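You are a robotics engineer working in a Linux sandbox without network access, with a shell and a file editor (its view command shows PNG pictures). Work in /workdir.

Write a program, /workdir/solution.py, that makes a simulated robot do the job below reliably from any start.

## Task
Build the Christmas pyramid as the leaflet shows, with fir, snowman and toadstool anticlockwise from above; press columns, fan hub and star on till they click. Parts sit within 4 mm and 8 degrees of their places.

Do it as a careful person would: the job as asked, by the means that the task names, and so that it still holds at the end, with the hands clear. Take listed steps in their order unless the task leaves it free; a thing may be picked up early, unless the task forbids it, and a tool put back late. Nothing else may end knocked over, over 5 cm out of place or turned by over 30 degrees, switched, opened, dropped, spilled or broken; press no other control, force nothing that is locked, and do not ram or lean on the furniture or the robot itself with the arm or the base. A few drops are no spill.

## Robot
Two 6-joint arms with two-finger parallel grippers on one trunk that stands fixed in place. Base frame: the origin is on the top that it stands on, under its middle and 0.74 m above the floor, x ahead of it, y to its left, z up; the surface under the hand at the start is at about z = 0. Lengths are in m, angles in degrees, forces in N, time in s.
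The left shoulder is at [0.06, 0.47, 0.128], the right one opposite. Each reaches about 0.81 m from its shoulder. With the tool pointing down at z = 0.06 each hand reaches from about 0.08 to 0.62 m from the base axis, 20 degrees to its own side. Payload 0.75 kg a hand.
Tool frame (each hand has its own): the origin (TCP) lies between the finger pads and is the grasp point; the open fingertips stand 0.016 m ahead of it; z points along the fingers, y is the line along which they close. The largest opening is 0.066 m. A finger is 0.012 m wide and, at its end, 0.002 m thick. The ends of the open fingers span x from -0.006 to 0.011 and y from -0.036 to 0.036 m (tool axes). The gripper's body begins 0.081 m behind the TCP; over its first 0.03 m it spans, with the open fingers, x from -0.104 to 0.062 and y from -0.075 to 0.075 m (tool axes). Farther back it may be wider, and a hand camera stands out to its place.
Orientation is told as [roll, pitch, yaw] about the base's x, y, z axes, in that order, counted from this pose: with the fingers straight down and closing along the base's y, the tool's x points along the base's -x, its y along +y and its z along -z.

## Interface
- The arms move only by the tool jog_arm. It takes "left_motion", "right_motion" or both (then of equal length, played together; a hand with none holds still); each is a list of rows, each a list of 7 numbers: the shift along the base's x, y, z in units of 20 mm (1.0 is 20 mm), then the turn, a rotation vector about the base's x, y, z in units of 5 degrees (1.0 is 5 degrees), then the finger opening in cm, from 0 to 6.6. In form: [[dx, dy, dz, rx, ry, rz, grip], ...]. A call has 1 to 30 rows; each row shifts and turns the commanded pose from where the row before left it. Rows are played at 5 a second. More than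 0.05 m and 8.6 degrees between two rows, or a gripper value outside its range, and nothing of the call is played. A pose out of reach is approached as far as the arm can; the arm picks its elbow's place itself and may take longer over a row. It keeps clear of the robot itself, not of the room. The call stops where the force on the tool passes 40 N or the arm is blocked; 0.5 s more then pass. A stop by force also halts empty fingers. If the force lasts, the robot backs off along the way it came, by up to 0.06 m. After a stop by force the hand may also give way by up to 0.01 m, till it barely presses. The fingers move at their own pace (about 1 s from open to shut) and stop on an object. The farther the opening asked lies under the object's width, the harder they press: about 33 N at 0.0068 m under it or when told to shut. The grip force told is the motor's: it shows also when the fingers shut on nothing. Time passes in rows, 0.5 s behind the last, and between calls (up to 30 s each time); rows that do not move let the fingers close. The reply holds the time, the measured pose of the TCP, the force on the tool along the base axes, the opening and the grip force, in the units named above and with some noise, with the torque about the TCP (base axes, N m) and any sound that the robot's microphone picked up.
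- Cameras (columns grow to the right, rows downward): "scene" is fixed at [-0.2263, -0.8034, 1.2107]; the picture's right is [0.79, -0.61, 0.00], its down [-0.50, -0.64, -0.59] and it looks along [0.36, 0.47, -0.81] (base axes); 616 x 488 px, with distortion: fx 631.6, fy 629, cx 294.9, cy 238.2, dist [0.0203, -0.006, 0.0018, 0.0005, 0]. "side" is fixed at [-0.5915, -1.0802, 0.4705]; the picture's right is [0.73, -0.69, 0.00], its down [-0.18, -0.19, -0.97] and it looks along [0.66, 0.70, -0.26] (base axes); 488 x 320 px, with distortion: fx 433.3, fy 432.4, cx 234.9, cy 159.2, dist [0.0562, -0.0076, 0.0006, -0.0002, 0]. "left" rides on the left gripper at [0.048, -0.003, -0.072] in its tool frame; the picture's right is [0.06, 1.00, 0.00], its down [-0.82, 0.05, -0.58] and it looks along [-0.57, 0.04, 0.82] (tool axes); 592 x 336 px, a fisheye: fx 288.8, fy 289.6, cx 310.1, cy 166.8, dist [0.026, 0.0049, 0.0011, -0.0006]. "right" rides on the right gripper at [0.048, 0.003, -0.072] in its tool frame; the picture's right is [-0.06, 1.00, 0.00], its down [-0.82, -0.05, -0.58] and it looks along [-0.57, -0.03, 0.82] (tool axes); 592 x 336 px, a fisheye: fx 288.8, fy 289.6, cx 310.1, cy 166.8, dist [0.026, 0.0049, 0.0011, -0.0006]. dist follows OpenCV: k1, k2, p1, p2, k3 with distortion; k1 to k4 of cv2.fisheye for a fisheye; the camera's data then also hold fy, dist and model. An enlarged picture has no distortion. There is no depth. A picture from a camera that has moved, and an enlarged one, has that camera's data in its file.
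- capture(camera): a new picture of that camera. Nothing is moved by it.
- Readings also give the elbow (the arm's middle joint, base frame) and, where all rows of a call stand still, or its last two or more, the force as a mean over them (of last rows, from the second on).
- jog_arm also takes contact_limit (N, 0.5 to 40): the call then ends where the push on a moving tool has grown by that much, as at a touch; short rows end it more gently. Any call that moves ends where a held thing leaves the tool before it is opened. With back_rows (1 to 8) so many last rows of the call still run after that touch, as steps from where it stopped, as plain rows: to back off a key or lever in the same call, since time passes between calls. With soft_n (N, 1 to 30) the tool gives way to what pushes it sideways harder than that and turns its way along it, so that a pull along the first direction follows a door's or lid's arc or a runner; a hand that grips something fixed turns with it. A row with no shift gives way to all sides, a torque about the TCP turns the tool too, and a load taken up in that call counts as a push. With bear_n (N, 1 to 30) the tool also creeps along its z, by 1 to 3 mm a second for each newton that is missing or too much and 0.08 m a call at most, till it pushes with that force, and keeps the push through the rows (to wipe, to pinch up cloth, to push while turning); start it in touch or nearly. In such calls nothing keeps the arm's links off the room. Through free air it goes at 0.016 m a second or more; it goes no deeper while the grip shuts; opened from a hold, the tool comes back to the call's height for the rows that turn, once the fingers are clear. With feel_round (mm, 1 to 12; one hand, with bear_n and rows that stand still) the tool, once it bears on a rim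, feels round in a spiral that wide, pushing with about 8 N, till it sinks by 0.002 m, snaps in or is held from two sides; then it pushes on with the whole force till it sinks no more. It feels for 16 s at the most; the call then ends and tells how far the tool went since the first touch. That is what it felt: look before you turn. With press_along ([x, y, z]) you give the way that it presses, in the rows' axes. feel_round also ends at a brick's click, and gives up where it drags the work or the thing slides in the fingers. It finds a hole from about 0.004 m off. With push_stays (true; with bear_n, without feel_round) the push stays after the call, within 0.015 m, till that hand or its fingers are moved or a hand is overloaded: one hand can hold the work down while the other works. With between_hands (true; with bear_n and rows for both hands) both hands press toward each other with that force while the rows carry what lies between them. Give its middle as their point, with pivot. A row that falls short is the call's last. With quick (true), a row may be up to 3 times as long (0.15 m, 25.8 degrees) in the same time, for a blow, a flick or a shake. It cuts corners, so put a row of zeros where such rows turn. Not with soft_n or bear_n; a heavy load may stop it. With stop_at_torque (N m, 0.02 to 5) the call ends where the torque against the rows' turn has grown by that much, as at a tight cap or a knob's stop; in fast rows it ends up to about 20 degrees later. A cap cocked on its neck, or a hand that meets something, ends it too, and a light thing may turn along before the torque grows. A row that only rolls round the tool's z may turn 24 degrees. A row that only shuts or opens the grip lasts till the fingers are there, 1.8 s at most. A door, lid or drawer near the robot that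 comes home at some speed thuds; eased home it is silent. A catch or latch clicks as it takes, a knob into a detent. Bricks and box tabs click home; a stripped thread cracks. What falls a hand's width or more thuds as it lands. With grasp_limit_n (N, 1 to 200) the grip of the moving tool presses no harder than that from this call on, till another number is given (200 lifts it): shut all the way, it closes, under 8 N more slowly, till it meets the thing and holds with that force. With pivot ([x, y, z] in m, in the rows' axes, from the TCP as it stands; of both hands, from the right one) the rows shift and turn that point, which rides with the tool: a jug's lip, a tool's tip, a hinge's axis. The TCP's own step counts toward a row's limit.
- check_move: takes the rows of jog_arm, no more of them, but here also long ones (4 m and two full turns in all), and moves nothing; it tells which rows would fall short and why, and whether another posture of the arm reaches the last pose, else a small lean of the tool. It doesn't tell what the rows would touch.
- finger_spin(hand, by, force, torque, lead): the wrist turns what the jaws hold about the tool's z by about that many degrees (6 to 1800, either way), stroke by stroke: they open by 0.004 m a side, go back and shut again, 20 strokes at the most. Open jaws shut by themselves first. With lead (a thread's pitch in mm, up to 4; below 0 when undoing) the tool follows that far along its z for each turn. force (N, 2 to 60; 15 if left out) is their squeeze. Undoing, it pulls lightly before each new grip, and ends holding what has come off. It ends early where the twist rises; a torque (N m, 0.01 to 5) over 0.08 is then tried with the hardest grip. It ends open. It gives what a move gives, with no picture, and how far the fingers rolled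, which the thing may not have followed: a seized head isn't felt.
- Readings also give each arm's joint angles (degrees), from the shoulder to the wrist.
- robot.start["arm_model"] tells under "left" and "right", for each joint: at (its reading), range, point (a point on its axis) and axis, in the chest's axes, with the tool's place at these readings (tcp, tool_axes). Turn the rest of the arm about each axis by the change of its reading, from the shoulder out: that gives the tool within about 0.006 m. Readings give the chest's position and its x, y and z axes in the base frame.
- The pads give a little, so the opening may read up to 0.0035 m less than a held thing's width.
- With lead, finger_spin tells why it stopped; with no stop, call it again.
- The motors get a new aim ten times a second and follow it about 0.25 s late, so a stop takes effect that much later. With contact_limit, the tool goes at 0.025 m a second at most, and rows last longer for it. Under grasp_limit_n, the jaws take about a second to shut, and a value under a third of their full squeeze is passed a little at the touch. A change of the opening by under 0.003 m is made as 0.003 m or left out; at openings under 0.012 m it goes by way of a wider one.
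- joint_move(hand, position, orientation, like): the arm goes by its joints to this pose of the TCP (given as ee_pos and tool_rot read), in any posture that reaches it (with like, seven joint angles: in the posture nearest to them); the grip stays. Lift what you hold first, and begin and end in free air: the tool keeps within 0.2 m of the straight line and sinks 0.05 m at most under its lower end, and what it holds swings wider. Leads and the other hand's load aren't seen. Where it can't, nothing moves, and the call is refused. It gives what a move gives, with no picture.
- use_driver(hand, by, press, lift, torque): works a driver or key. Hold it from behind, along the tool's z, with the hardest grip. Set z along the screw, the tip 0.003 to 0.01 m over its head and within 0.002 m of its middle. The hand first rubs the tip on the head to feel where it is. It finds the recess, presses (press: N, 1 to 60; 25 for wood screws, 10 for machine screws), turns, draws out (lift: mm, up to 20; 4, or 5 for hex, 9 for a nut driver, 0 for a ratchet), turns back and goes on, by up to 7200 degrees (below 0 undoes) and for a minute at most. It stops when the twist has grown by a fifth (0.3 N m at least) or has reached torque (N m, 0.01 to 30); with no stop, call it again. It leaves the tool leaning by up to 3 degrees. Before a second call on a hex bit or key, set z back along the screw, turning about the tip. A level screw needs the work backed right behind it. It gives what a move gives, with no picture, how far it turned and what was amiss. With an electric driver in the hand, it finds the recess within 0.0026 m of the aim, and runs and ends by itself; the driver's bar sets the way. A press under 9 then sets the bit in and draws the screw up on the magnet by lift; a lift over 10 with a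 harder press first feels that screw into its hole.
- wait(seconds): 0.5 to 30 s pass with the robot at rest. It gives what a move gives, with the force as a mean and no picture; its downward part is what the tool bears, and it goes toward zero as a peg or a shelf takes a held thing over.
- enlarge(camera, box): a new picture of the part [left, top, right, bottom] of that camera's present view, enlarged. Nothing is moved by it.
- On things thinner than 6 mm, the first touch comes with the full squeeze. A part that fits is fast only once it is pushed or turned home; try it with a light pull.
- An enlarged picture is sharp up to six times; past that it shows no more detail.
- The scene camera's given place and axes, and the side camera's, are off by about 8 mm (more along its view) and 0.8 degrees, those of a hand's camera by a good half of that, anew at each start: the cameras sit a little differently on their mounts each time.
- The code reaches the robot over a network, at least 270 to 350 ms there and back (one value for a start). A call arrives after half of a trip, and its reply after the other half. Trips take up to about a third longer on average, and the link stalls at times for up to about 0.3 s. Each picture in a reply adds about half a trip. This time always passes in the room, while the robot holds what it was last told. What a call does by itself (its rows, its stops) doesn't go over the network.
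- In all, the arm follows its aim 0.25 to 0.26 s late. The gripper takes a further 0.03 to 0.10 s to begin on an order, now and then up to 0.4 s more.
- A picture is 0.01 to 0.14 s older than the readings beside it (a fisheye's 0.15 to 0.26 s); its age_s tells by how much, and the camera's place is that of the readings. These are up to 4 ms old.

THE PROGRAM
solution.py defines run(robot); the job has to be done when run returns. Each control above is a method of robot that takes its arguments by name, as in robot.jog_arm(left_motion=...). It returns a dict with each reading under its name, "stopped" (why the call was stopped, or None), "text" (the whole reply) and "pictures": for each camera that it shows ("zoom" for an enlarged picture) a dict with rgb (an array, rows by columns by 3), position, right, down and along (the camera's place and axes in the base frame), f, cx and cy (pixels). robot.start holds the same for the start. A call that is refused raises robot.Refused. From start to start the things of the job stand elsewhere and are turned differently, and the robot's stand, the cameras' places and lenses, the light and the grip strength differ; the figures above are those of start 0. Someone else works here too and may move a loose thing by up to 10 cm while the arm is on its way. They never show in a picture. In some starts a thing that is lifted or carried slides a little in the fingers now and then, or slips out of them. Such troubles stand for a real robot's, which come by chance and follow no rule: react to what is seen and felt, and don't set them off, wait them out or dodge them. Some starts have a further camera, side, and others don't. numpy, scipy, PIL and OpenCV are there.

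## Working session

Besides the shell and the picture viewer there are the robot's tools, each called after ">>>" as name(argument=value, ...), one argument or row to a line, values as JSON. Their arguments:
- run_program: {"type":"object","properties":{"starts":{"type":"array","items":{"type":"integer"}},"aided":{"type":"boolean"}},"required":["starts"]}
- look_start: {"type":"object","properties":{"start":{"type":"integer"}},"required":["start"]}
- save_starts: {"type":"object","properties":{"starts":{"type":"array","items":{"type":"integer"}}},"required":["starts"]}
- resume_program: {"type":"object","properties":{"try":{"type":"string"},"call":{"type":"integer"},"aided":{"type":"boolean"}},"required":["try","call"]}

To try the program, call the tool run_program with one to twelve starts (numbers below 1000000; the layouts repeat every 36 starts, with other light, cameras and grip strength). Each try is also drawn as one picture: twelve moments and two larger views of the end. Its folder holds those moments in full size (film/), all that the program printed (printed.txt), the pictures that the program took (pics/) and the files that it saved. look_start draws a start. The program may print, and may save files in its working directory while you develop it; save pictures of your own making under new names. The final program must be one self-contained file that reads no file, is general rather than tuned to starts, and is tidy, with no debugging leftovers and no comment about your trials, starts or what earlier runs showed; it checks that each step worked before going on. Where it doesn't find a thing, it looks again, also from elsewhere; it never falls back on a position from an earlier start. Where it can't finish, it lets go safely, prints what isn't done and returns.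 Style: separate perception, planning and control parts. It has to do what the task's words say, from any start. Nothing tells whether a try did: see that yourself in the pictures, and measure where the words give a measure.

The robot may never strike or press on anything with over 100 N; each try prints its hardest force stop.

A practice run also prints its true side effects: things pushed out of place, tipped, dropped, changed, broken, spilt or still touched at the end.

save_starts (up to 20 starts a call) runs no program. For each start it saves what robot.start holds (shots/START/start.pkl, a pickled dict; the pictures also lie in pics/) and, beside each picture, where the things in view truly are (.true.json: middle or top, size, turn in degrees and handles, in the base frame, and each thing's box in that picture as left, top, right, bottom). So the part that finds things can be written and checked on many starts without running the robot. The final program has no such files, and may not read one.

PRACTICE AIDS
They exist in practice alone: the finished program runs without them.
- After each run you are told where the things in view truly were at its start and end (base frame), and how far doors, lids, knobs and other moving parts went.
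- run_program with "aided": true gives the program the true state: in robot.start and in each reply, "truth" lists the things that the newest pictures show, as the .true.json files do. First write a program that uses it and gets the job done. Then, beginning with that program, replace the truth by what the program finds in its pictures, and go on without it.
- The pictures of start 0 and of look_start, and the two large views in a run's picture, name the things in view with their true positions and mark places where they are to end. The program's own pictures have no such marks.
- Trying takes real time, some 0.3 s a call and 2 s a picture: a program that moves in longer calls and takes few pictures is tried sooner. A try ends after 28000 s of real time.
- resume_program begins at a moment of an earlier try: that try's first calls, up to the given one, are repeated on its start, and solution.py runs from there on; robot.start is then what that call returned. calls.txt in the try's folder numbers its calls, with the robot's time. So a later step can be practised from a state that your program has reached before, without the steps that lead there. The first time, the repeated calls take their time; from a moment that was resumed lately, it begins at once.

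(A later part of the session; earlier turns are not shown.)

```bash
cd /workdir; cat src/00_head.py src/10_maths.py src/70_arm.py src/75_bench.py
```

```text
"""Builds the Christmas pyramid with two arms, in the order of the leaflet."""

import copy
from collections import namedtuple
from contextlib import contextmanager, suppress
from functools import cached_property, lru_cache
from itertools import product

import cv2
import numpy as np
from scipy.ndimage import gaussian_filter
from scipy.spatial import ConvexHull
from scipy.spatial.distance import cdist
from scipy.spatial.transform import Rotation


# ----------------------------------------------------------------------------
# Geometry
# ----------------------------------------------------------------------------

MM = 0.001
DEG = np.pi / 180
EX, EY, EZ = np.eye(3)
TOOL_DOWN = np.diag([-1.0, 1.0, -1.0])


def unit(v):
    v = np.asarray(v, float)
    return v / (np.linalg.norm(v, axis=-1, keepdims=True) + 1e-12)


def norm(v):
    return float(np.linalg.norm(v))


def wrap(angle, period=2 * np.pi):
    return (angle + period / 2) % period - period / 2


def skew(v):
    return np.array([[0, -v[2], v[1]], [v[2], 0, -v[0]], [-v[1], v[0], 0.0]])


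def rot(vector):
    """Rotation matrix of a rotation vector."""
    return cv2.Rodrigues(np.asarray(vector, float))[0]


def rotvec(matrix):
    return Rotation.from_matrix(matrix).as_rotvec()


def turn_between(a, b):
    """The shortest rotation that takes direction a to direction b."""
    a, b = unit(a), unit(b)
    axis = np.cross(a, b)
    if norm(axis) < 1e-9:
        axis = np.cross(a, EX if abs(a[0]) < 0.9 else EY)
    return rot(unit(axis) * np.arccos(np.clip(a @ b, -1, 1)))


def angle_between(a, b):
    return float(np.arccos(np.clip(unit(a) @ unit(b), -1, 1)))


def frame(rotation=None, origin=(0, 0, 0)):
    pose = np.eye(4)
    if rotation is not None:
        pose[:3, :3] = rotation
    pose[:3, 3] = origin
    return pose


def upright(origin, yaw=0.0):
    return frame(rot(EZ * yaw), origin)


def turns_about_z(angles):
    return np.array([upright((0, 0, 0), angle) for angle in angles])


def heading(pose):
    return float(np.arctan2(pose[1, 0], pose[0, 0]))


def inverse(pose):
    return frame(pose[:3, :3].T, -pose[:3, :3].T @ pose[:3, 3])


def apply(pose, points):
    return np.asarray(points, float) @ pose[:3, :3].T + pose[:3, 3]


def shifted(pose, shift):
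    return frame(pose[:3, :3], pose[:3, 3] + shift)


def nudged(pose, twist):
    """The pose shifted by twist[:3] and turned about its origin by twist[3:]."""
    return frame(rot(twist[3:]) @ pose[:3, :3], pose[:3, 3] + twist[:3])


def twist_between(start, end):
    return np.r_[end[:3, 3] - start[:3, 3], rotvec(end[:3, :3] @ start[:3, :3].T)]


def polar(radius, angle, z=0.0):
    return np.array([radius * np.cos(angle), radius * np.sin(angle), z])


# ----------------------------------------------------------------------------
# Control: one arm
# ----------------------------------------------------------------------------

class Setback(Exception):
    """A step did not go as planned; the job takes stock and tries again."""


def tool_pose(position, angles):
    return frame(Rotation.from_euler("xyz", angles, degrees=True).as_matrix() @ TOOL_DOWN, position)


def tool_values(pose):
    """Position and angles of a pose, as finely as the robot keeps them."""
    angles = Rotation.from_matrix(pose[:3, :3] @ TOOL_DOWN).as_euler("xyz", degrees=True)
    return np.round(pose[:3, 3], 4).tolist(), np.round(angles, 1).tolist()


class Arm:
    """An arm with its camera, moved with allowance for its sag, its friction and its calibration."""

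    def __init__(self, robot, side):
        self.robot, self.side, self.reply = robot, side, robot.start
        self.chain = Chain(robot.start["arm_model"][side], np.array(robot.start["chest position"]))
        self.lens = Lens(robot.start["pictures"][side])
        self.calibration = Calibration(self.chain, inverse(self.read_pose) @ told_pose(robot.start["pictures"][side]))
        self.opening, self.load, self.clicked = WIDEST, None, False
        self.command, self.in_charge = self.read_pose, False
        self.tint = (0, 0, 0)
        self.shunned = []

    def reading(self, name):
        return self.reply[f"{self.side}_{name}"]

    @property
    def read_pose(self):
        return tool_pose(self.reading("ee_pos"), self.reading("tool_rot"))

    @property
    def joints(self):
        return self.chain.solve(self.read_pose) + self.calibration.offsets

    @property
    def tool(self):
        return self.chain.forward(self.joints)

    @property
    def gap(self):
        return self.reading("finger_gap")

    @property
    def hand(self):
        return Hand(max(self.gap, self.opening), self.load)

    def aim(self, joints, sense=0.0, push=0.0):
        """The pose to ask for so that the joints slide to these angles in this sense, or stay there."""
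        sag, play = self.chain.give(joints, push)
        return self.chain.forward(joints - self.calibration.offsets - sag + sense * play)

    def call(self, control, **arguments):
        """Use one of the robot's controls, and note any click that is heard."""
        try:
            reply = getattr(self.robot, control)(**arguments)
        except self.robot.Refused as refusal:
            raise Setback(f"{control} was refused: {refusal}") from refusal
        self.clicked |= any(sound in reply["text"] for sound in ("snap", "click"))
        return reply

    def take_over(self):
        """Give the robot a command that is known exactly, where the arm stands."""
        position, angles = tool_values(self.aim(self.joints))
        self.reply = self.call("joint_move", hand=self.side, position=position, orientation=angles,
                               like=self.reading("joint angles"))
        self.command, self.in_charge = tool_pose(position, angles), True

    def play(self, aims):
        """Send these poses as rows; a call that is cut short is a setback."""
        rows, ends, last = [], [], self.command
        for aim in aims:
            start, twist = last, twist_between(last, aim)
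            parts = 1 + int(max(norm(twist[:3]) / 0.049, norm(twist[3:]) / DEG / 8.3))
            for part in range(1, parts + 1):
                ends.append(tool_pose(*tool_values(nudged(start, twist * part / parts))))
                step, last = twist_between(last, ends[-1]), ends[-1]
                rows.append(np.r_[step[:3] / 0.02, step[3:] / DEG / 5, self.opening * 100].tolist())
        for first in range(0, len(rows), 30):
            self.reply = self.call("jog_arm", **{self.side + "_motion": rows[first:first + 30]})
            self.command = ends[first:first + 30][-1]
            if self.reply["stopped"] or "out of reach" in self.reply["text"]:
                self.command, self.in_charge = self.read_pose, False
                raise Setback(f"the {self.side} arm was stopped: {self.reply['stopped'] or 'out of reach'}")

    def aims_along(self, waypoints, pace, space=None):
        """Aims that lead the joints through the waypoints at a pace (m a row), slower where it is tight."""
        path = [waypoints[0]]
        for start, end in zip(waypoints, waypoints[1:]):
            path += list(np.linspace(start, end, 2 + int(2 * travel(start, end)))[1:])
        tools = [self.chain.forward(joints) for joints in path]
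        twists = np.array([twist_between(a, b) for a, b in zip(tools, tools[1:])])
        lengths = np.maximum(np.linalg.norm(twists[:, :3], axis=1), 0.3 * np.linalg.norm(twists[:, 3:], axis=1))
        hand = self.hand
        room = np.array([space.clearance(hand, joints) if space else 1.0 for joints in path])
        paces = np.minimum(pace, 0.006 + 0.8 * np.maximum(np.minimum(room[1:], room[:-1]), 0))
        marks = np.r_[0, np.cumsum(lengths / paces + 1e-9)]
        speeds = np.ones(int(marks[-1]) + 3)
        speeds[[0, 1, -2, -1]] = 0.35, 0.75, 0.6, 0.2
        times = np.r_[0, np.cumsum(speeds)] / speeds.sum() * marks[-1]
        path = np.stack([np.interp(times, marks, column) for column in np.transpose(path)], 1)
        senses = np.clip(np.diff(path, axis=0) / np.diff(times)[:, None] / (3 * pace * DEG), -1, 1)
        return [self.aim(joints, sense) for joints, sense in zip(path, np.vstack([senses[:1], senses]))], path[-1]

    def follow(self, waypoints, pace, space=None):
        """Go through the waypoints and come to rest with the joints unstrained."""
        aims, end = self.aims_along(waypoints, pace, space)
        self.play(aims + [aims[-1], self.aim(end)])

    def move(self, space, goal):
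        """Go to a posture by a way that keeps clear; False if there is none."""
        way = space.route(self.hand, self.joints, goal)
        if way is not None:
            self.follow(way, 0.034 if self.load else 0.044, space)
        return way is not None

    def set_fingers(self, opening):
        self.opening = opening
        self.play([self.command])

    def glide(self, goal, pace):
        """Take the tool straight to a pose."""
        way = self.chain.line(self.tool, goal)
        if np.isnan(way).any():
            raise Setback(f"the {self.side} arm is too short")
        self.follow(way, pace)

    def land(self, way, point, tolerance, tries, pace):
        """Run along a way till a point of the tool ends close enough to its aim; returns the miss."""
        bias, goal = np.zeros(6), self.chain.forward(way[-1])
        for attempt in range(tries):
            back, _ = self.aims_along([self.joints, way[0] - bias], 2 * pace)
            aims, end = self.aims_along(way - bias, pace)
            self.play(back + aims + [aims[-1], self.aim(end)])
            miss = apply(self.tool, point) - apply(goal, point)
            trace(f"land {miss * 1e3} j{(self.joints - way[-1]) / DEG}", 2)  # dev
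            if norm(miss / tolerance) < 1 + 0.15 * attempt:
                break
            bias += (self.joints - way[-1]) / (1.2 + 0.6 * attempt)
        return miss

    def bear(self, push):
        """Press straight down with about this force (N) for a moment, then ease off."""
        joints = self.joints
        sense = np.clip((self.chain.solve(raised(self.tool, -MM)) - joints) / (0.05 * DEG), -1, 1)
        self.play([self.aim(joints, sense, push * share) for share in (0.3, 0.6, 0.85, 1, 1)])

    def ease(self):
        self.play([self.aim(self.joints)])

    def shoot(self, point, size=1.0):
        """An enlarged picture of what lies within this size round a point."""
        local = apply(inverse(self.tool @ self.calibration.mount), point)
        half = np.clip(size / 2 / norm(local) * self.lens.focal[0], 40, self.lens.size[1] / 2 - 1)
        middle = np.clip(self.lens.project(local)[0], half, self.lens.size - half)
        box = [int(edge) for edge in (*(middle - half), *(middle + half))]
        picture = self.call("enlarge", camera=self.side, box=box)["pictures"]["zoom"]
        view = View(picture, np.eye(4), self.tint)
        view.side, view.gap = self.side, self.gap
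        view.read_joints = self.chain.solve(told_pose(picture) @ inverse(self.calibration.told_mount))
        return self.locate(view)

    def locate(self, view):
        """Give one of this arm's views the pose that the present calibration implies."""
        view.pose = self.calibration.camera(view.read_joints)
        view.tool = view.pose @ inverse(self.calibration.mount)
        view.riders = finger_bodies(view.tool, view.gap)
        return view


# ----------------------------------------------------------------------------
# Control: both arms at the table, and looking with them
# ----------------------------------------------------------------------------

UNSURVEYED_FLOOR, DOUBTFUL_FLOOR = 0.28, 0.125
SURVEY_SLANT = 27 * DEG


class Bench:
    """The two arms, of which one works at a time, and what is known to stand on the table."""

    def __init__(self, robot):
        self.arms = [Arm(robot, side) for side in ("left", "right")]
        self.stand = stand_balls([arm.chain for arm in self.arms])
        self.things, self.floor, self.working = [], UNSURVEYED_FLOOR, None

    @property
    def base(self):
        return self.things[0]

    @property
    def rotor(self):
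        return next((part for part in self.base.fitted if part.kind is TURNTABLE), None)

    def loose(self, kind):
        return [thing for thing in self.things if thing.kind is kind and thing not in self.base.family]

    def other(self, arm):
        return self.arms[arm is self.arms[0]]

    def parked(self, arm):
        return arm.chain.solve(frame(rot(EY * -10 * DEG) @ TOOL_DOWN, arm.chain.shoulder + [0.25, 0, 0.18]))

    def space(self, arm, without=(), focus=()):
        other = self.other(arm)
        fixed = np.vstack([self.stand, arm_balls(other.chain, other.joints if arm is self.working or not self.working
                                                 else self.parked(other))])
        return Space(arm, [thing for thing in self.things if thing not in without], fixed, self.floor, focus)

    def park(self, arm):
        if not arm.move(self.space(arm), self.parked(arm)):
            raise Setback(f"the {arm.side} arm finds no way back")

    def take_turn(self, arm):
        """Get the other arm out of this one's way."""
        if self.working not in (arm, None):
            self.park(self.working)
        self.working = arm

    def view(self, arm, target, size, distances, dislike, raised=12 * DEG, subject=None):
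        """Take a picture of the target from the least disliked place that is free and shows it."""
        self.take_turn(arm)
        space, hand, mount = self.space(arm), arm.hand if arm.load else Hand(WIDEST), arm.calibration.mount
        postures, sights = viewpoints(arm.chain, mount, target, distances, raised)
        points = apply(subject.pose, subject.kind.coarse[::5]) if subject else target[None]
        costs = travel(arm.joints, postures) + dislike(postures, sights)
        choices = []
        for index in np.argsort(costs):
            if len(choices) >= 12 and costs[index] > min(choices)[0] or len(choices) >= 60:
                break
            if space.clearance(hand, postures[index]) > 0.022:
                eye = (arm.chain.forward(postures[index]) @ mount)[:3, 3]
                choices.append((costs[index] + 60 * (1 - share_in_sight(space, eye, points, [subject])), index))
        for _, index in sorted(choices)[:6]:
            if arm.move(space, postures[index]):
                if not arm.load and arm.opening < WIDEST:
                    arm.set_fingers(WIDEST)
                view = arm.shoot(target, size)
                view.riders += [(arm.load.kind.meshes, view.tool @ arm.load.pose)] if arm.load else []
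                return view
        return None

    def look_at(self, thing, earlier=()):
        """A slanting picture of a thing, from another side than the earlier ones."""
        def dislike(_, sights):
            cost = 50 * np.abs(np.arccos(-unit(sights)[:, 2]) - 48 * DEG)
            for view in earlier:
                cost += 80 * np.maximum(unit(sights) @ unit(thing.middle - view.eye) - 0.6, 0)
            return cost

        for arm in (self.working, self.other(self.working)):
            view = self.view(arm, thing.middle, 0.26, (0.2, 0.24, 0.29), dislike, subject=thing)
            if view is not None:
                return view
        raise Setback(f"there is no view of the {thing.kind.name}")

    def correct(self, holder, pose):
        """Shift the pyramid, and turn it or its rotor, so that one of its members comes to this pose."""
        turning = self.base if holder is self.base else self.rotor
        turning.move_to(turning.pose @ upright((0, 0, 0), heading(inverse(holder.pose) @ pose)))
        self.base.move_to(shifted(self.base.pose, (pose - holder.pose)[:3, 3]))

    def confirm(self, holder, view, *bodies):
        """Correct the pyramid's pose by a picture, most finely at one holder; False if it is not there."""
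        def scenery(left_out):
            others = [thing for thing in self.things if thing not in left_out]
            return bodies_near(others, BASE, self.base.pose) + list(bodies)

        base = self.base
        self.correct(base, shifted(base.pose, -EZ * base.pose[2, 3]))
        if holder is not base:
            self.correct(holder, spin_to_match(view, holder, scenery(holder.family)))
        fit = fit_body([view], base.assembly, base.pose, spread(3 * MM, 0.05, 1, 0.7 * MM), scenery(base.family), 6 * MM)
        trace(f"whole q{fit.quality:.2f} n{fit.count} {fit.count and twist_between(base.pose, fit.pose) / TW}", 1)  # dev
        if fit.quality < 0.38:
            trace("whole failed", 0, view, BASE, base.pose)  # dev
            return fit.count < 40
        self.correct(base, fit.pose)
        prior = spread(1 * MM, 0.05, 1 if holder is base else 3, 0.5 * MM)
        fit = fit_body([view], holder.kind.meshes, holder.pose, prior, scenery([holder]))
        trace(f"confirm {holder.kind.name} q{fit.quality:.2f} n{fit.count} {fit.count and twist_between(holder.pose, fit.pose) / TW}", 1, view, holder.kind, fit.pose if fit.count else holder.pose)  # dev
        if fit.quality > 0.4 and fit.count > 30:
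            self.correct(holder, fit.pose)
        return True

    def survey(self, arm, slant):
        """Wide pictures from above of this arm's half of the table."""
        def dislike(_, sights):
            return 60 * np.abs(np.arccos(-unit(sights)[:, 2]) - slant) + 80 * np.linalg.norm(sights, axis=1)

        side = np.sign(arm.chain.shoulder[1])
        spots = [(0.2, 0.5), (0.5, 0.48), (0.5, 0.26), (0.42, 0.05), (0.14, 0.08), (0.14, 0.3), (0.32, 0.3)]
        views = [self.view(arm, np.array([x, side * y, 0]), 1.0, (0.39, 0.43, 0.48), dislike, 10 * DEG) for x, y in spots]
        return [view for view in views if view]

    def survey_anew(self, slant):
        """Survey the whole table from well above it, and find the base again."""
        self.floor = DOUBTFUL_FLOOR
        views = [view for arm in (self.working, self.other(self.working)) for view in self.survey(arm, slant)]
        keepviews(views)  # dev
        base = self.base
        fit = settle(views, BASE, base.pose, base.family[1:])
        found = [] if fit.quality > 0.65 else find(views, BASE, self.things[1:2], within=on_bench)
        best = max(found + [fit], key=lambda each: each.quality)
        trace(f"base anew q{fit.quality:.2f} {best.quality:.2f} {best.quality and twist_between(base.pose, best.pose) / TW}", 0)  # dev
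        if best.quality > 0.4:
            turn = wrap(heading(best.pose) - heading(base.pose), 120 * DEG)
            base.move_to(upright(best.pose[:3, 3], heading(base.pose) + turn))
        return views

    def list_loose(self, views, known=()):
        """Find all that is not fitted, held or known otherwise; True if nothing of the kit is missing."""
        def missing():
            there = self.things + [arm.load for arm in self.arms if arm.load]
            return {kind: count - sum(thing.kind is kind for thing in there) for kind, count in KIT.items()}

        former = [thing for thing in self.things[2:] if thing not in self.base.family + list(known)]
        self.things = self.things[:2] + self.base.family[1:] + list(known)
        self.things += find_loose(views, missing(), self.things, former)
        self.floor = 0.0
        trace(f"stock {[(t.kind.name, round(float(t.quality), 2)) for t in self.things[2:] if t not in self.base.family]} missing {[k.name for k, n in missing().items() if n > 0]}", 0)  # dev
        return max(missing().values()) <= 0

    def calibrate(self, arm, count, distances):
        """Look at the base from telling postures, and correct the arm by what they show."""
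        calibration = arm.calibration

        def dullness(postures, sights):
            gains = np.array([calibration.gain(joints - calibration.offsets) for joints in postures])
            return 14 * (gains.max() - gains) + 200 * np.maximum(0.62 + unit(sights)[:, 2], 0)

        misses = np.full(1, np.inf)
        for _ in range(count + 4):
            if len(calibration.sightings) >= count and misses.max() < 4:
                return
            guess = calibration.target
            view = self.view(arm, guess[:3, 3] + EZ * 0.02, 0.25 + 0.1 / (1 + len(calibration.sightings)), distances,
                             dullness, 10 * DEG)
            if view is None:
                break
            doubt = np.sqrt(np.trace(calibration.doubt(view.read_joints)[:3, :3]))
            start, _ = slide_to_match(view, BASE.meshes, guess, min(0.06, 4 * MM + 3 * doubt))
            fit = fit_body([view], BASE.meshes, start, spread(0.03, 8), reach=min(12 * MM, 3 * MM + doubt))
            fit = fit_body([view], BASE.meshes, fit.pose, spread(0.03, 8)) if fit.count else fit
            if fit.quality > 0.5:
                misses = calibration.add(view.read_joints, view.pose, fit)
        if len(calibration.sightings) < count or misses.max() > 8:
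            raise Setback(f"the {arm.side} arm could not be calibrated")

    def get_ready(self):
        """Survey the table, calibrate both arms on the base, and return the survey's views."""
        self.things, self.floor = [], UNSURVEYED_FLOOR
        for arm in self.arms:
            arm.calibration = Calibration(arm.chain, arm.calibration.told_mount)
            arm.take_over()
            self.park(arm)
        views = []
        for arm in self.arms:
            own = self.survey(arm, SURVEY_SLANT)
            arm.tint = table_tint([view.rgb for view in own])
            for view in own:
                view.tint = arm.tint
            views += own
        bases = [base for view in views for base in find([view], BASE, [], within=on_bench, prior=spread(0.03, 5, 20))]
        if not bases:
            raise Setback("the base was not found")
        base = max(bases, key=lambda base: base.quality + sum(
            other.quality for other in bases if abs(wrap(heading(other.pose) - heading(base.pose), 120 * DEG)) < 12 * DEG))
        for arm in self.arms[::-1]:
            arm.calibration.restart(base.pose)
            self.calibrate(arm, 3, (0.36, 0.42))
        self.align(views)
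        self.things, self.floor = [find_leaflet(views)], 0.15
        for arm in self.arms:
            self.calibrate(arm, 8, (0.24, 0.28, 0.32))
        self.align(views)
        self.things, self.floor = [Thing(BASE, self.arms[1].calibration.target), find_leaflet(views)], 0.0
        keepviews(views)  # dev
        return views

    def align(self, views):
        reconcile(*(arm.calibration for arm in self.arms))
        for view in views:
            self.arms[view.side == "right"].locate(view)
```

```bash
cd /workdir; cat src/60_grips.py src/30_shapes.py
```

```text
# ----------------------------------------------------------------------------
# Planning: how to hold a part, and by which way to bring it to its place
# ----------------------------------------------------------------------------

PAD_X, TIP_Z = 3.8 * MM, 16.3 * MM
EYE_IN_TOOL = np.array([0.048, 0, -0.072])
STANDOFF = 0.06


class Grip:
    """The tool's pose in a part's frame, with the openings before, in and after the hold."""

    def __init__(self, point, closing, along, width, bite, cost, rough):
        axes = np.c_[np.cross(closing, along), closing, along]
        self.pad = np.array([PAD_X, 0, TIP_Z - bite])
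        self.pose = frame(axes, point - axes @ self.pad)
        self.slant = angle_between(apply(self.pose, EYE_IN_TOOL) - point, EZ)
        self.point, self.width, self.rough = point, width, rough
        self.cost = cost + 2 * np.exp(-(self.slant / (24 * DEG)) ** 2)
        self.wide = min(WIDEST, width + (8 if rough else 11) * MM)
        self.hand = Hand(self.wide)

    def suits(self, kind):
        """Whether the hand, shut on the part, touches it with the pads alone, and its foot can be made out."""
        points = apply(inverse(self.pose), kind.fine)
        pads = points[:, 2] > -12 * MM
        distances = Hand(self.width).distances(points)
        near_miss = min(Hand(self.width + 4 * MM).distances(points + np.array([x, 0, -1.5]) * MM).min() for x in (-1.5, 1.5))
        return (distances[pads].min() > -0.4 * MM and distances[~pads].min(initial=1) > 0.5 * MM
                and (self.rough or near_miss > 0) and (kind is not TOADSTOOL or self.slant > 25 * DEG))


def pinches(point, width, bite, cost=0.0, closings=(EY,), down=-EZ, rough=False):
    """Grips on one spot (mm) at all tilts; the fingertips reach past that spot by the bite.

    A rough grip is good for moving a part on the table, but not for fitting it."""
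    return [Grip(np.array(point) * MM, closing, rot(closing * tilt) @ down, width * MM, bite * MM,
                 cost + 0.8 * tilt ** 2, rough)
            for closing in closings for tilt in np.arange(-90, 91, 10) * DEG if not rough or abs(tilt) < 45 * DEG]


def rough_pinches(kind, point, roll, cost, axis=EX, across=EY):
    """Grips across a part that lies on the table, rolled about its long axis, as wide as the part is there."""
    closing, rest = rot(axis * roll * DEG) @ across, kind.rests[0]
    near = kind.fine / MM - point
    width = 2 * (near[np.abs(near @ axis) < 8] @ closing).max()
    lean = abs(rest[2, :3] @ closing)
    bite = min(6.0, (apply(rest, np.array(point) * MM)[2] / MM - 2 - (width / 2 + 6) * lean) / np.sqrt(1 - lean ** 2))
    down = unit(closing * (rest[2, :3] @ closing) - rest[2, :3])
    return pinches(point, width, bite, cost, (closing, -closing), down, rough=True)


GRIPS = {kind: [grip for grip in grips if grip.suits(kind)] for kind, grips in {
    TURNTABLE: pinches((0, 0, 80), 12.9, 9) + pinches((0, 0, 58), 12.9, 9, 0.3),
    FIR: pinches((0, 0, 26.8), 21.8, 8),
    SNOWMAN: pinches((0, 0, 48.5), 13.8, 3.5) + pinches((0, 0, 40), 21.7, 9, 0.5),
    TOADSTOOL: pinches((0, 0, 26.6), 28, 8),
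    COLUMN: pinches((0, 0, 98), 19.8, 9) + pinches((0, 0, 47.6), 18.1, 9, 1.0),
    TAPER: pinches((0, 0, 48), 13.7, 9) + pinches((0, 0, 36), 13.7, 6, 0.5),
    YOKE: pinches((26, 0, 7.5), 13.2, 3.5, 0, (EY, -EY)) + pinches((42, 0, 7.5), 13.2, 3.5, 0.5, (EY, -EY)),
    HUB: pinches((0, 0, 12), 57.3, 7) + pinches((0, 0, 15), 57.3, 5, 1.0),
    VANE: pinches((10, 0, 8.5), 9.8, 4) + pinches((15, 0, 7), 9.8, 5, 0.3)
    + pinches((10, 0, 8.5), 9.8, 4, 1.0, (-EY,)) + pinches((15, 0, 7), 9.8, 5, 1.3, (-EY,))
    + rough_pinches(VANE, (42, 0, 6), 33, 1.5) + rough_pinches(VANE, (58, 0, 6), 35, 2.5)
    + rough_pinches(VANE, (15, 0, 6), 40, 3.0) + rough_pinches(VANE, (15, 0, 6), 18, 2.0)
    + pinches((13.25, -2.5, 9.5), 36.5, 1.5, 3.0, (EX, -EX), rot(EX * 30 * DEG) @ -EZ, rough=True),
    STAR: pinches((0, 0, 8.5), 17.9, 4, 0, (EX,)) + pinches((0, 0, 21.5), 22.2, -0.7, 0.5, (EX,))
    + pinches((0, 0, 33.7), 10, 9, 1.0)
    + [grip for roll, cost in ((-31, 5), (-23, 3), (9, 3), (17, 5))
       for grip in rough_pinches(STAR, (0, 0, 7), roll, cost, EZ, EX)],
}.items()}


def backed(tool, distance=STANDOFF):
    """Tool poses drawn back along their own axis."""
    return tool @ frame(None, EZ * -distance)


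def raised(tool, height):
    return frame(None, EZ * height) @ tool


def strain(chain, joints):
    """How ill postures suit fine work; infinite where they cannot be taken."""
    stretch = np.maximum(62 * DEG - joints[..., 2], 0) / (12 * DEG)
    straight = np.maximum(30 * DEG - joints[..., 4], 0) / (12 * DEG)
    twist = joints[..., 3] / (70 * DEG)
    return np.where(chain.leeway(joints) > 6 * DEG, stretch ** 2 + straight ** 2 + twist ** 2, np.inf)


class Holds:
    """All ways for one arm to hold a part at some poses; their room is checked only on demand."""

    def __init__(self, arm, kind, poses, spaces, rise):
        self.arm, self.kind, self.poses, self.spaces, self.rise, chain = arm, kind, poses, spaces, rise, arm.chain
        spins = turns_about_z(np.arange(0, 360 / kind.folds, 15) * DEG if kind in (TURNTABLE, HUB) else [0])
        self.grips = GRIPS[kind] * len(spins)
        in_part = np.array([spin @ grip.pose for spin in spins for grip in GRIPS[kind]])
        self.tools = np.array(poses)[:, None, None] @ turns_about_z(kind.turns) @ in_part[:, None]
        self.costs = strain(chain, chain.solve(self.tools)) + np.array([[grip.cost] for grip in self.grips]) / 2
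        for other in (backed(self.tools), raised(self.tools, rise)):
            self.costs += 0.2 * strain(chain, chain.solve(other))
        for tool in arm.shunned:
            apart = (self.tools - tool)[..., :3, :] / [0.6, 0.6, 0.6, 0.04]
            self.costs += 5 * np.exp(-np.sum(apart ** 2, (-2, -1)))
        if not kind.folds:
            self.costs += (self.tools[..., 2, 1] / 0.2) ** 2
        for number, grip in enumerate(self.grips):
            hand, tools = grip.hand, self.tools[:, number]
            heights = tools[..., 2, :3] @ hand.corners.T + tools[..., 2, 3:] - np.repeat(hand.slack, 8)
            self.costs[:, number][heights.min(-1) < 1.2 * MM] = np.inf
        self.checked = np.zeros(self.costs.shape, bool)

    def bar_rough(self):
        self.costs[:, [grip.rough for grip in self.grips]] = np.inf
        return self

    @property
    def least(self):
        return self.costs.min(2)

    def tool(self, pose, grip):
        return self.tools[pose, grip, self.costs[pose, grip].argmin()]

    def settled(self, pose, grip):
        """Check the room for the cheapest turn of this hold; True if that was known already."""
        index = pose, grip, self.costs[pose, grip].argmin()
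        if self.checked[index]:
            return True
        self.checked[index] = True
        tool, hand, room = self.tools[index], self.grips[grip].hand, np.inf
        for other, extra in ((tool, 0), (backed(tool), 4 * MM), (raised(tool, self.rise), 0),
                             (backed(tool, STANDOFF / 2), 0), (raised(tool, self.rise / 2), 0)):
            room = min(room, self.spaces[pose].clearance(hand, self.arm.chain.solve(other)) - extra)
            if room < 1 * MM:
                break
        self.costs[index] += np.inf if room < 1 * MM else (max(7 * MM - room, 0) / (4 * MM)) ** 2 + self.hidden(pose, tool)
        return False

    def hidden(self, pose, tool):
        """A cost for whatever stands between the hand's camera and the lifted part."""
        points = apply(raised(self.poses[pose], self.rise), self.kind.coarse[::len(self.kind.coarse) // 25 + 1])
        return 14 * (1 - share_in_sight(self.spaces[pose], apply(raised(tool, self.rise), EYE_IN_TOOL), points))


Leg = namedtuple("Leg", "arm grip pick place goal cost")


def first_leg(*layers):
    """The first leg of the cheapest way from a start, by way of any stops, to one of the ends; or None.

    Each layer lists both arms' holds at its poses. A leg keeps its arm and its grip."""
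    for _ in range(5000):
        tables = [np.array([holds.least for holds in layer]) for layer in layers]
        onward = [np.zeros(tables[-1].shape[1])]
        for here, there in zip(tables[-2::-1], tables[::-1]):
            onward.insert(0, (here + (there + onward[0][:, None]).min(1, keepdims=True)).min((0, 2)))
        if np.isinf(onward[0][0]):
            break
        way, pose = [], 0
        for number in range(len(layers) - 1):
            costs = tables[number][:, pose, None] + tables[number + 1] + onward[number + 1][:, None]
            side, goal, grip = np.unravel_index(costs.argmin(), costs.shape)
            way += [(layers[number][side], pose, grip), (layers[number + 1][side], goal, grip)]
            pose = goal
        if all(holds.settled(pose, grip) for holds, pose, grip in [way[0]] + way[:0:-1]):
            (start, _, grip), (end, goal, _) = way[:2]
            return Leg(start.arm, start.grips[grip], start.tool(0, grip), end.tool(goal, grip), goal, onward[0][0])
    return None


def leg_down(stops, grip):
    """The cheapest way to put down a part that is held with this grip, or None."""
    stops.costs[:, [other is not grip for other in stops.grips]] = np.inf
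    for _ in range(4000):
        goal, number = np.unravel_index(stops.least.argmin(), stops.least.shape)
        if np.isinf(stops.least[goal, number]):
            break
        if stops.settled(goal, number):
            return Leg(stops.arm, grip, None, stops.tool(goal, number), goal, stops.least[goal, number])
    return None


def stopping_poses(part, things, stand):
    """Poses on free spots of the table where a part can be put down and taken anew."""
    kind = part.kind
    taken = np.vstack([stand[:, :3]] + [apply(thing.pose, thing.kind.coarse) for thing in things if thing is not part])
    spots = np.mgrid[0.14:0.5:0.02, -0.44:0.45:0.02, 0:1].reshape(3, -1).T
    rests = {VANE: VANE.rests[:1], STAR: [STAR.rests[0], np.eye(4)]}.get(kind, [np.eye(4)])
    breadth = np.hypot(*(apply(rests[0], kind.verts) - apply(rests[0], kind.middle))[:, :2].T).max()
    room = np.minimum(cdist(spots[:, :2], taken[:, :2]).min(1) - breadth, 0.07)
    chosen = []
    for wanted in (part.middle, (0.3, 0.25, 0), (0.3, -0.25, 0), (0.22, 0.1, 0), (0.22, -0.1, 0), (0.4, 0.1, 0)):
        best = np.argmax(4 * room - np.linalg.norm(spots - wanted, axis=1))
        if room[best] > 0.015 and best not in chosen:
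            chosen.append(best)
    yaws = np.arange(0, 360, 20) * DEG if kind in (VANE, STAR) else np.arange(0, 120, 20) * DEG if kind.folds else [0.0]
    return [upright(spots[index], yaw) @ shifted(rest, -apply(rest, kind.middle) * [1, 1, 0])
            for index in chosen for rest in rests for yaw in yaws]


def surface_points(meshes, spacing):
    """Points on the skin of a body, about that far apart."""
    found = []
    for mesh in meshes:
        corners = mesh.verts[mesh.faces]
        longest = np.linalg.norm(corners - np.roll(corners, 1, 1), axis=2).max(1)
        steps = np.ceil(longest / spacing).astype(int)
        for count in np.unique(steps):
            shares = [(i, j, count - i - j) for i in range(count + 1) for j in range(count + 1 - i)]
            found.append((np.array(shares) / count @ corners[steps == count]).reshape(-1, 3))
    points = np.vstack(found)
    points = points[np.argsort(-np.linalg.norm(points - points.mean(0), axis=1))]
    cells = np.floor(points / spacing + 0.5).astype(int) @ [1, 1000, 1000000]
    return points[np.unique(cells, return_index=True)[1]]


class Kind:
    """A sort of thing: its shape, its symmetry about z (0 for round) and its telling paint."""

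    def __init__(self, name, meshes, folds, paint, usual_down=-EZ):
        self.name, self.meshes, self.folds, self.paint = name, meshes, folds, paint
        self.verts = np.vstack([mesh.verts for mesh in meshes])
        low, high = self.verts.min(0), self.verts.max(0)
        self.box = np.vstack([oblong(low[0], high[0], low[1], high[1], z) for z in (low[2], high[2])])
        self.middle = (low + high) / 2
        self.radius = np.linalg.norm(self.verts - self.middle, axis=1).max()
        self.usual_down = unit(usual_down)

    @cached_property
    def fine(self):
        return surface_points(self.meshes, max(2 * MM, self.radius / 30))

    @cached_property
    def coarse(self):
        return surface_points(self.meshes, max(8 * MM, self.radius / 14))

    @cached_property
    def rests(self):
        """The poses in which it lies still on the plane z = 0, the usual one first."""
        corners = np.vstack([mesh.verts[mesh.faces] for mesh in self.meshes])
        centre = np.average(corners.sum(1) / 4, 0, np.linalg.det(corners))
        hull = ConvexHull(self.verts - centre)
        downs = []
        for plane in hull.equations[np.argsort(hull.equations[:, :3] @ -self.usual_down)]:
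            down = plane[:3]
            tipped = unit(down + [turn_between(EZ, down) @ polar(0.14, k * 30 * DEG) for k in range(12)])
            apart = [min(angle_between(rot(EZ * turn) @ down, other) for turn in self.turns) for other in downs]
            if (hull.points @ tipped.T).max(0).min() > -plane[3] - 0.05 * MM and min(apart, default=9) > 25 * DEG:
                downs.append(down)
        return [frame(turn_between(down, -EZ), EZ * (self.verts @ down).max()) for down in downs]

    @property
    def turns(self):
        """The turns about its z that leave it as it was."""
        return np.linspace(0, 2 * np.pi, self.folds or 24, endpoint=False)


def thirds(radius, z=0.0, first=0.0):
    return [polar(radius, first + k * 120 * DEG, z) for k in range(3)]


def peg(radius, bottom, top, paint, at=(0, 0, 0)):
    return lathe([(0, bottom), (radius, bottom), (radius, top - 1), (radius - 0.9, top), (0, top)], paint, at, 14)


def ring(inner, outer, height, paint, at=(0, 0, 0)):
    return lathe([(inner, 0), (outer, 0), (outer, height), (inner, height)], paint, at, closed=True)


def base_meshes():
    top = 24.3
    cup = [(0, top), (16.9, top), (16.9, 27.2), (10.1, 27.2), (10.1, 40), (7.04, 40), (7.04, 24.5), (0, 24.5)]
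    return ([lathe([(0, 0), (100, 0), (105, 7), (105, 14.7), (100.26, top), (0, top)], BROWN, sides=60),
             lathe([(0, top), (12.9, top), (12.9, 28.1), (0, 28.1)], GOLD), peg(2.5, 28.1, 45, STEEL)]
            + [peg(3.9, top, 36.8, WOOD, at) for at in thirds(68.5)]
            + [lathe(cup, [GOLD] * 5 + [HOLLOW] * 2, at) for at in thirds(83.41, first=60 * DEG)])


def turntable_meshes():
    spindle = [(0, 7.2), (8.87, 7.2), (8.87, 23.3), (6.47, 28.6), (6.47, 92.9), (3.87, 97.3),
               (3, 97.3), (3, 133.5), (1.7, 135), (0, 135)]
    return ([lathe([(0, 0), (51.66, 0), (51.66, 6.5), (51.17, 7.2), (0, 7.2)], [RED] * 3 + [WHITE], sides=48),
             lathe(spindle, [WOOD] * 6 + [STEEL] * 3, sides=18)]
            + [peg(2.9, 7.2, 17.3, WOOD, at) for at in thirds(34)])


def yoke_meshes():
    return ([ring(3.83, 14.27, 10.7, GREEN)] + [ring(4.45, 11.58, 10.7, GREEN, at) for at in thirds(68.6)]
            + [block(10, 60.6, -6.6, 6.6, 0.3, 10.3, GREEN, upright((0, 0, 0), k * 120 * DEG)) for k in range(3)])


def hub_meshes():
    sockets = [upright((0, 0, 0), k * 60 * DEG) for k in range(6)]
    return ([lathe([(0, 0), (28.65, 0), (28.65, 19.86), (27.71, 21), (0, 21)], RED, sides=36), peg(3.5, 21, 30.8, WOOD)]
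            + [block(12.91, 25.68, -5.2, 5.2, 20, 21.02, HOLLOW, socket) for socket in sockets])


def vane_meshes():
    half = [(25.9, 9.95), (71, 22.05), (76.7, 21.2), (81, 18.2), (87.7, 7.7)]
    blade = half + [(89.3, 0)] + [(x, -y) for x, y in half[::-1]]
    return [block(-5, 31.5, -4.9, 4.9, 0, 12, WOOD), block(-5, 5, -4, 4, -16, 0, WOOD),
            loft([[(x, y, z) for x, y in blade] for z in (-1.25, 1.25)], WOOD, frame(rot(EX * 30 * DEG), (0, 0, 6)))]


def star_meshes():
    collar = [(0, 12), (3.73, 12), (3.73, 1), (4.73, 0), (8.95, 0), (8.95, 13.15), (5.1, 17.7), (3.5, 29), (0, 29)]
    angles, radii = np.arange(10) * 36 * DEG, np.tile([18.88, 8.78], 5)
    rims = [np.c_[radii * np.sin(angles), np.full(10, y), 33.73 + radii * np.cos(angles)] for y in (-2.28, 2.28)]
    return [lathe(collar, [HOLLOW] * 2 + [GOLD] * 6), Mesh([(0, -5, 33.73)] + rims + [(0, 5, 33.73)], GOLD)]


def rack_meshes():
    return [block(-79, 79, -54, 54, 0, 18.5, PALE)]


def tray_meshes():
    return [block(-32, 32, -99.5, 99.5, 0, 30, PALE)] + [
        block(x - 5.7, x + 5.7, y - 4.6, y + 4.6, 29.8, 30.02, HOLLOW) for x in (-19.5, 19.5) for y in (-69.7, 0, 69.7)]


def leaflet_meshes():
    outline = [(0, 0), (142, 266), (146, 264), (200, 0)]
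    return [loft([[(x, y, z) for x, z in outline] for y in (-210, 210)], WHITE)]


BASE = Kind("base", base_meshes(), 3, BROWN)
TURNTABLE = Kind("turntable", turntable_meshes(), 3, WHITE)
FIR = Kind("fir", [lathe([(0, 0), (8.83, 0), (8.83, 12.85), (13.87, 12.85), (6.27, 26.76), (10.88, 26.76),
                          (4.38, 39.65), (7.88, 39.65), (1, 54.5), (0, 54.5)], [HOLLOW] * 2 + [GREEN] * 7)], 0, GREEN)
SNOWMAN = Kind("snowman", [lathe([(0, 0), (10.2, 0), (13.44, 11.06), (11.63, 19.5), (8.92, 24.84), (8.9, 26.77),
                                  (9.36, 31.66), (7.2, 39.25), (10.86, 39.25), (10.86, 40.7), (6.9, 40.7),
                                  (6.9, 51.64), (0, 51.64)], [WHITE] * 4 + [RED] + [WHITE] * 2 + [BLACK] * 5)], 0, WHITE)
TOADSTOOL = Kind("toadstool", [lathe([(0, 0), (9.09, 0), (8.86, 12), (6.11, 24.8), (13.9, 24.8), (13.9, 28.5), (12.4, 32.5),
                                      (10.6, 36), (7.5, 38.7), (3.8, 40.6), (0, 41)], [WHITE] * 3 + [RED] * 7)], 0, RED)
COLUMN = Kind("column", [lathe([(0, 0), (10.87, 0), (10.87, 15.9), (6.9, 20.25), (9.23, 24.86), (6.9, 29.76),
                                (9.04, 47.6), (6.94, 78), (9.19, 82.76), (6.94, 87.73), (9.9, 91.87), (9.9, 104.8),
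                                (3.9, 104.8), (3.9, 115.9), (2.2, 118), (0, 118)],
                               [WOOD] * 3 + [RED] * 2 + [WOOD] * 2 + [RED] * 2 + [WOOD] * 6, sides=20)], 0, WOOD)
TAPER = Kind("taper", [lathe([(0, 0), (6.87, 0), (6.87, 59.5), (1.95, 67.4), (0, 67.4)], RED, sides=20)], 0, RED)
YOKE = Kind("yoke", yoke_meshes(), 3, GREEN)
HUB = Kind("hub", hub_meshes(), 6, RED)
VANE = Kind("vane", vane_meshes(), 1, WOOD, usual_down=(0.2, 0.6, -0.77))
STAR = Kind("star", star_meshes(), 2, GOLD, usual_down=(0, -1, 0.15))
RACK = Kind("rack", rack_meshes(), 2, PALE)
TRAY = Kind("tray", tray_meshes(), 2, PALE)
LEAFLET = Kind("leaflet", leaflet_meshes(), 1, WHITE)

SLOTS = {COLUMN: [upright(np.array([x, y, 18.5]) * MM) for x in (-55, 0, 55) for y in (-28, 28)],
         TAPER: [upright(np.array([x, y, 6.0]) * MM) for x in (-55, 0, 55) for y in (-28, 28)],
         VANE: [upright(np.array([side * 19.5, y, 30.5]) * MM, (1 - side) * 90 * DEG)
                for y in (-69.7, 0, 69.7) for side in (-1, 1)]}

HOLDERS = {COLUMN: RACK, TAPER: RACK, VANE: TRAY}
KIT = {RACK: 1, TRAY: 1, TURNTABLE: 1, YOKE: 1, HUB: 1, COLUMN: 3, TAPER: 3, VANE: 6, STAR: 1, TOADSTOOL: 1, FIR: 1,
       SNOWMAN: 1}

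WIDEST = 0.066

# The gripper as six-sided pieces in the tool's frame; a finger's y counts from its inner tip.
FINGER_RINGS = [oblong(-1.2, 9, 0, 1.9, 16.3), oblong(-17, 18.6, 4, 20.5, -30), oblong(-28, 28, 5, 26, -50),
                oblong(-24, 24, 5, 26, -75)]
FINGER = [np.vstack(pair) * MM for pair in zip(FINGER_RINGS, FINGER_RINGS[1:])]
PALM = [np.vstack([oblong(x0, x1, -y, y, z0), oblong(x0, x1, -y, y, z1)]) * MM for x0, x1, y, z0, z1 in
        [(-23, 23, 78, -104, -71), (37, 67, 14, -97, -67), (-108, 40, 28, -144, -90), (-38, 38, 38, -230, -100)]]
FINGER_MESHES = {side: [loft([ring * [1, side, 1] for ring in FINGER_RINGS], BLACK)] for side in (1, -1)}


def finger_bodies(tool, gap):
    """Both fingers as bodies that can hide things from a camera."""
    return [(meshes, tool @ frame(None, EY * side * gap / 2)) for side, meshes in FINGER_MESHES.items()]


class Thing:
    """A thing at the pose where it was last seen, and the parts that have been fitted to it."""

    def __init__(self, kind, pose, quality=1.0):
        self.kind, self.pose, self.quality, self.fitted = kind, pose, quality, []

    def move_to(self, pose):
        for part in self.fitted:
            part.move_to(pose @ inverse(self.pose) @ part.pose)
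        self.pose = pose

    @property
    def family(self):
        return [self] + [member for part in self.fitted for member in part.family]

    @property
    def assembly(self):
        """The meshes of the thing and of all that is fitted to it, in its own frame."""
        return [mesh.moved(inverse(self.pose) @ member.pose) for member in self.family for mesh in member.kind.meshes]

    @property
    def body(self):
        return self.kind.meshes, self.pose

    @property
    def middle(self):
        return apply(self.pose, self.kind.middle)
```

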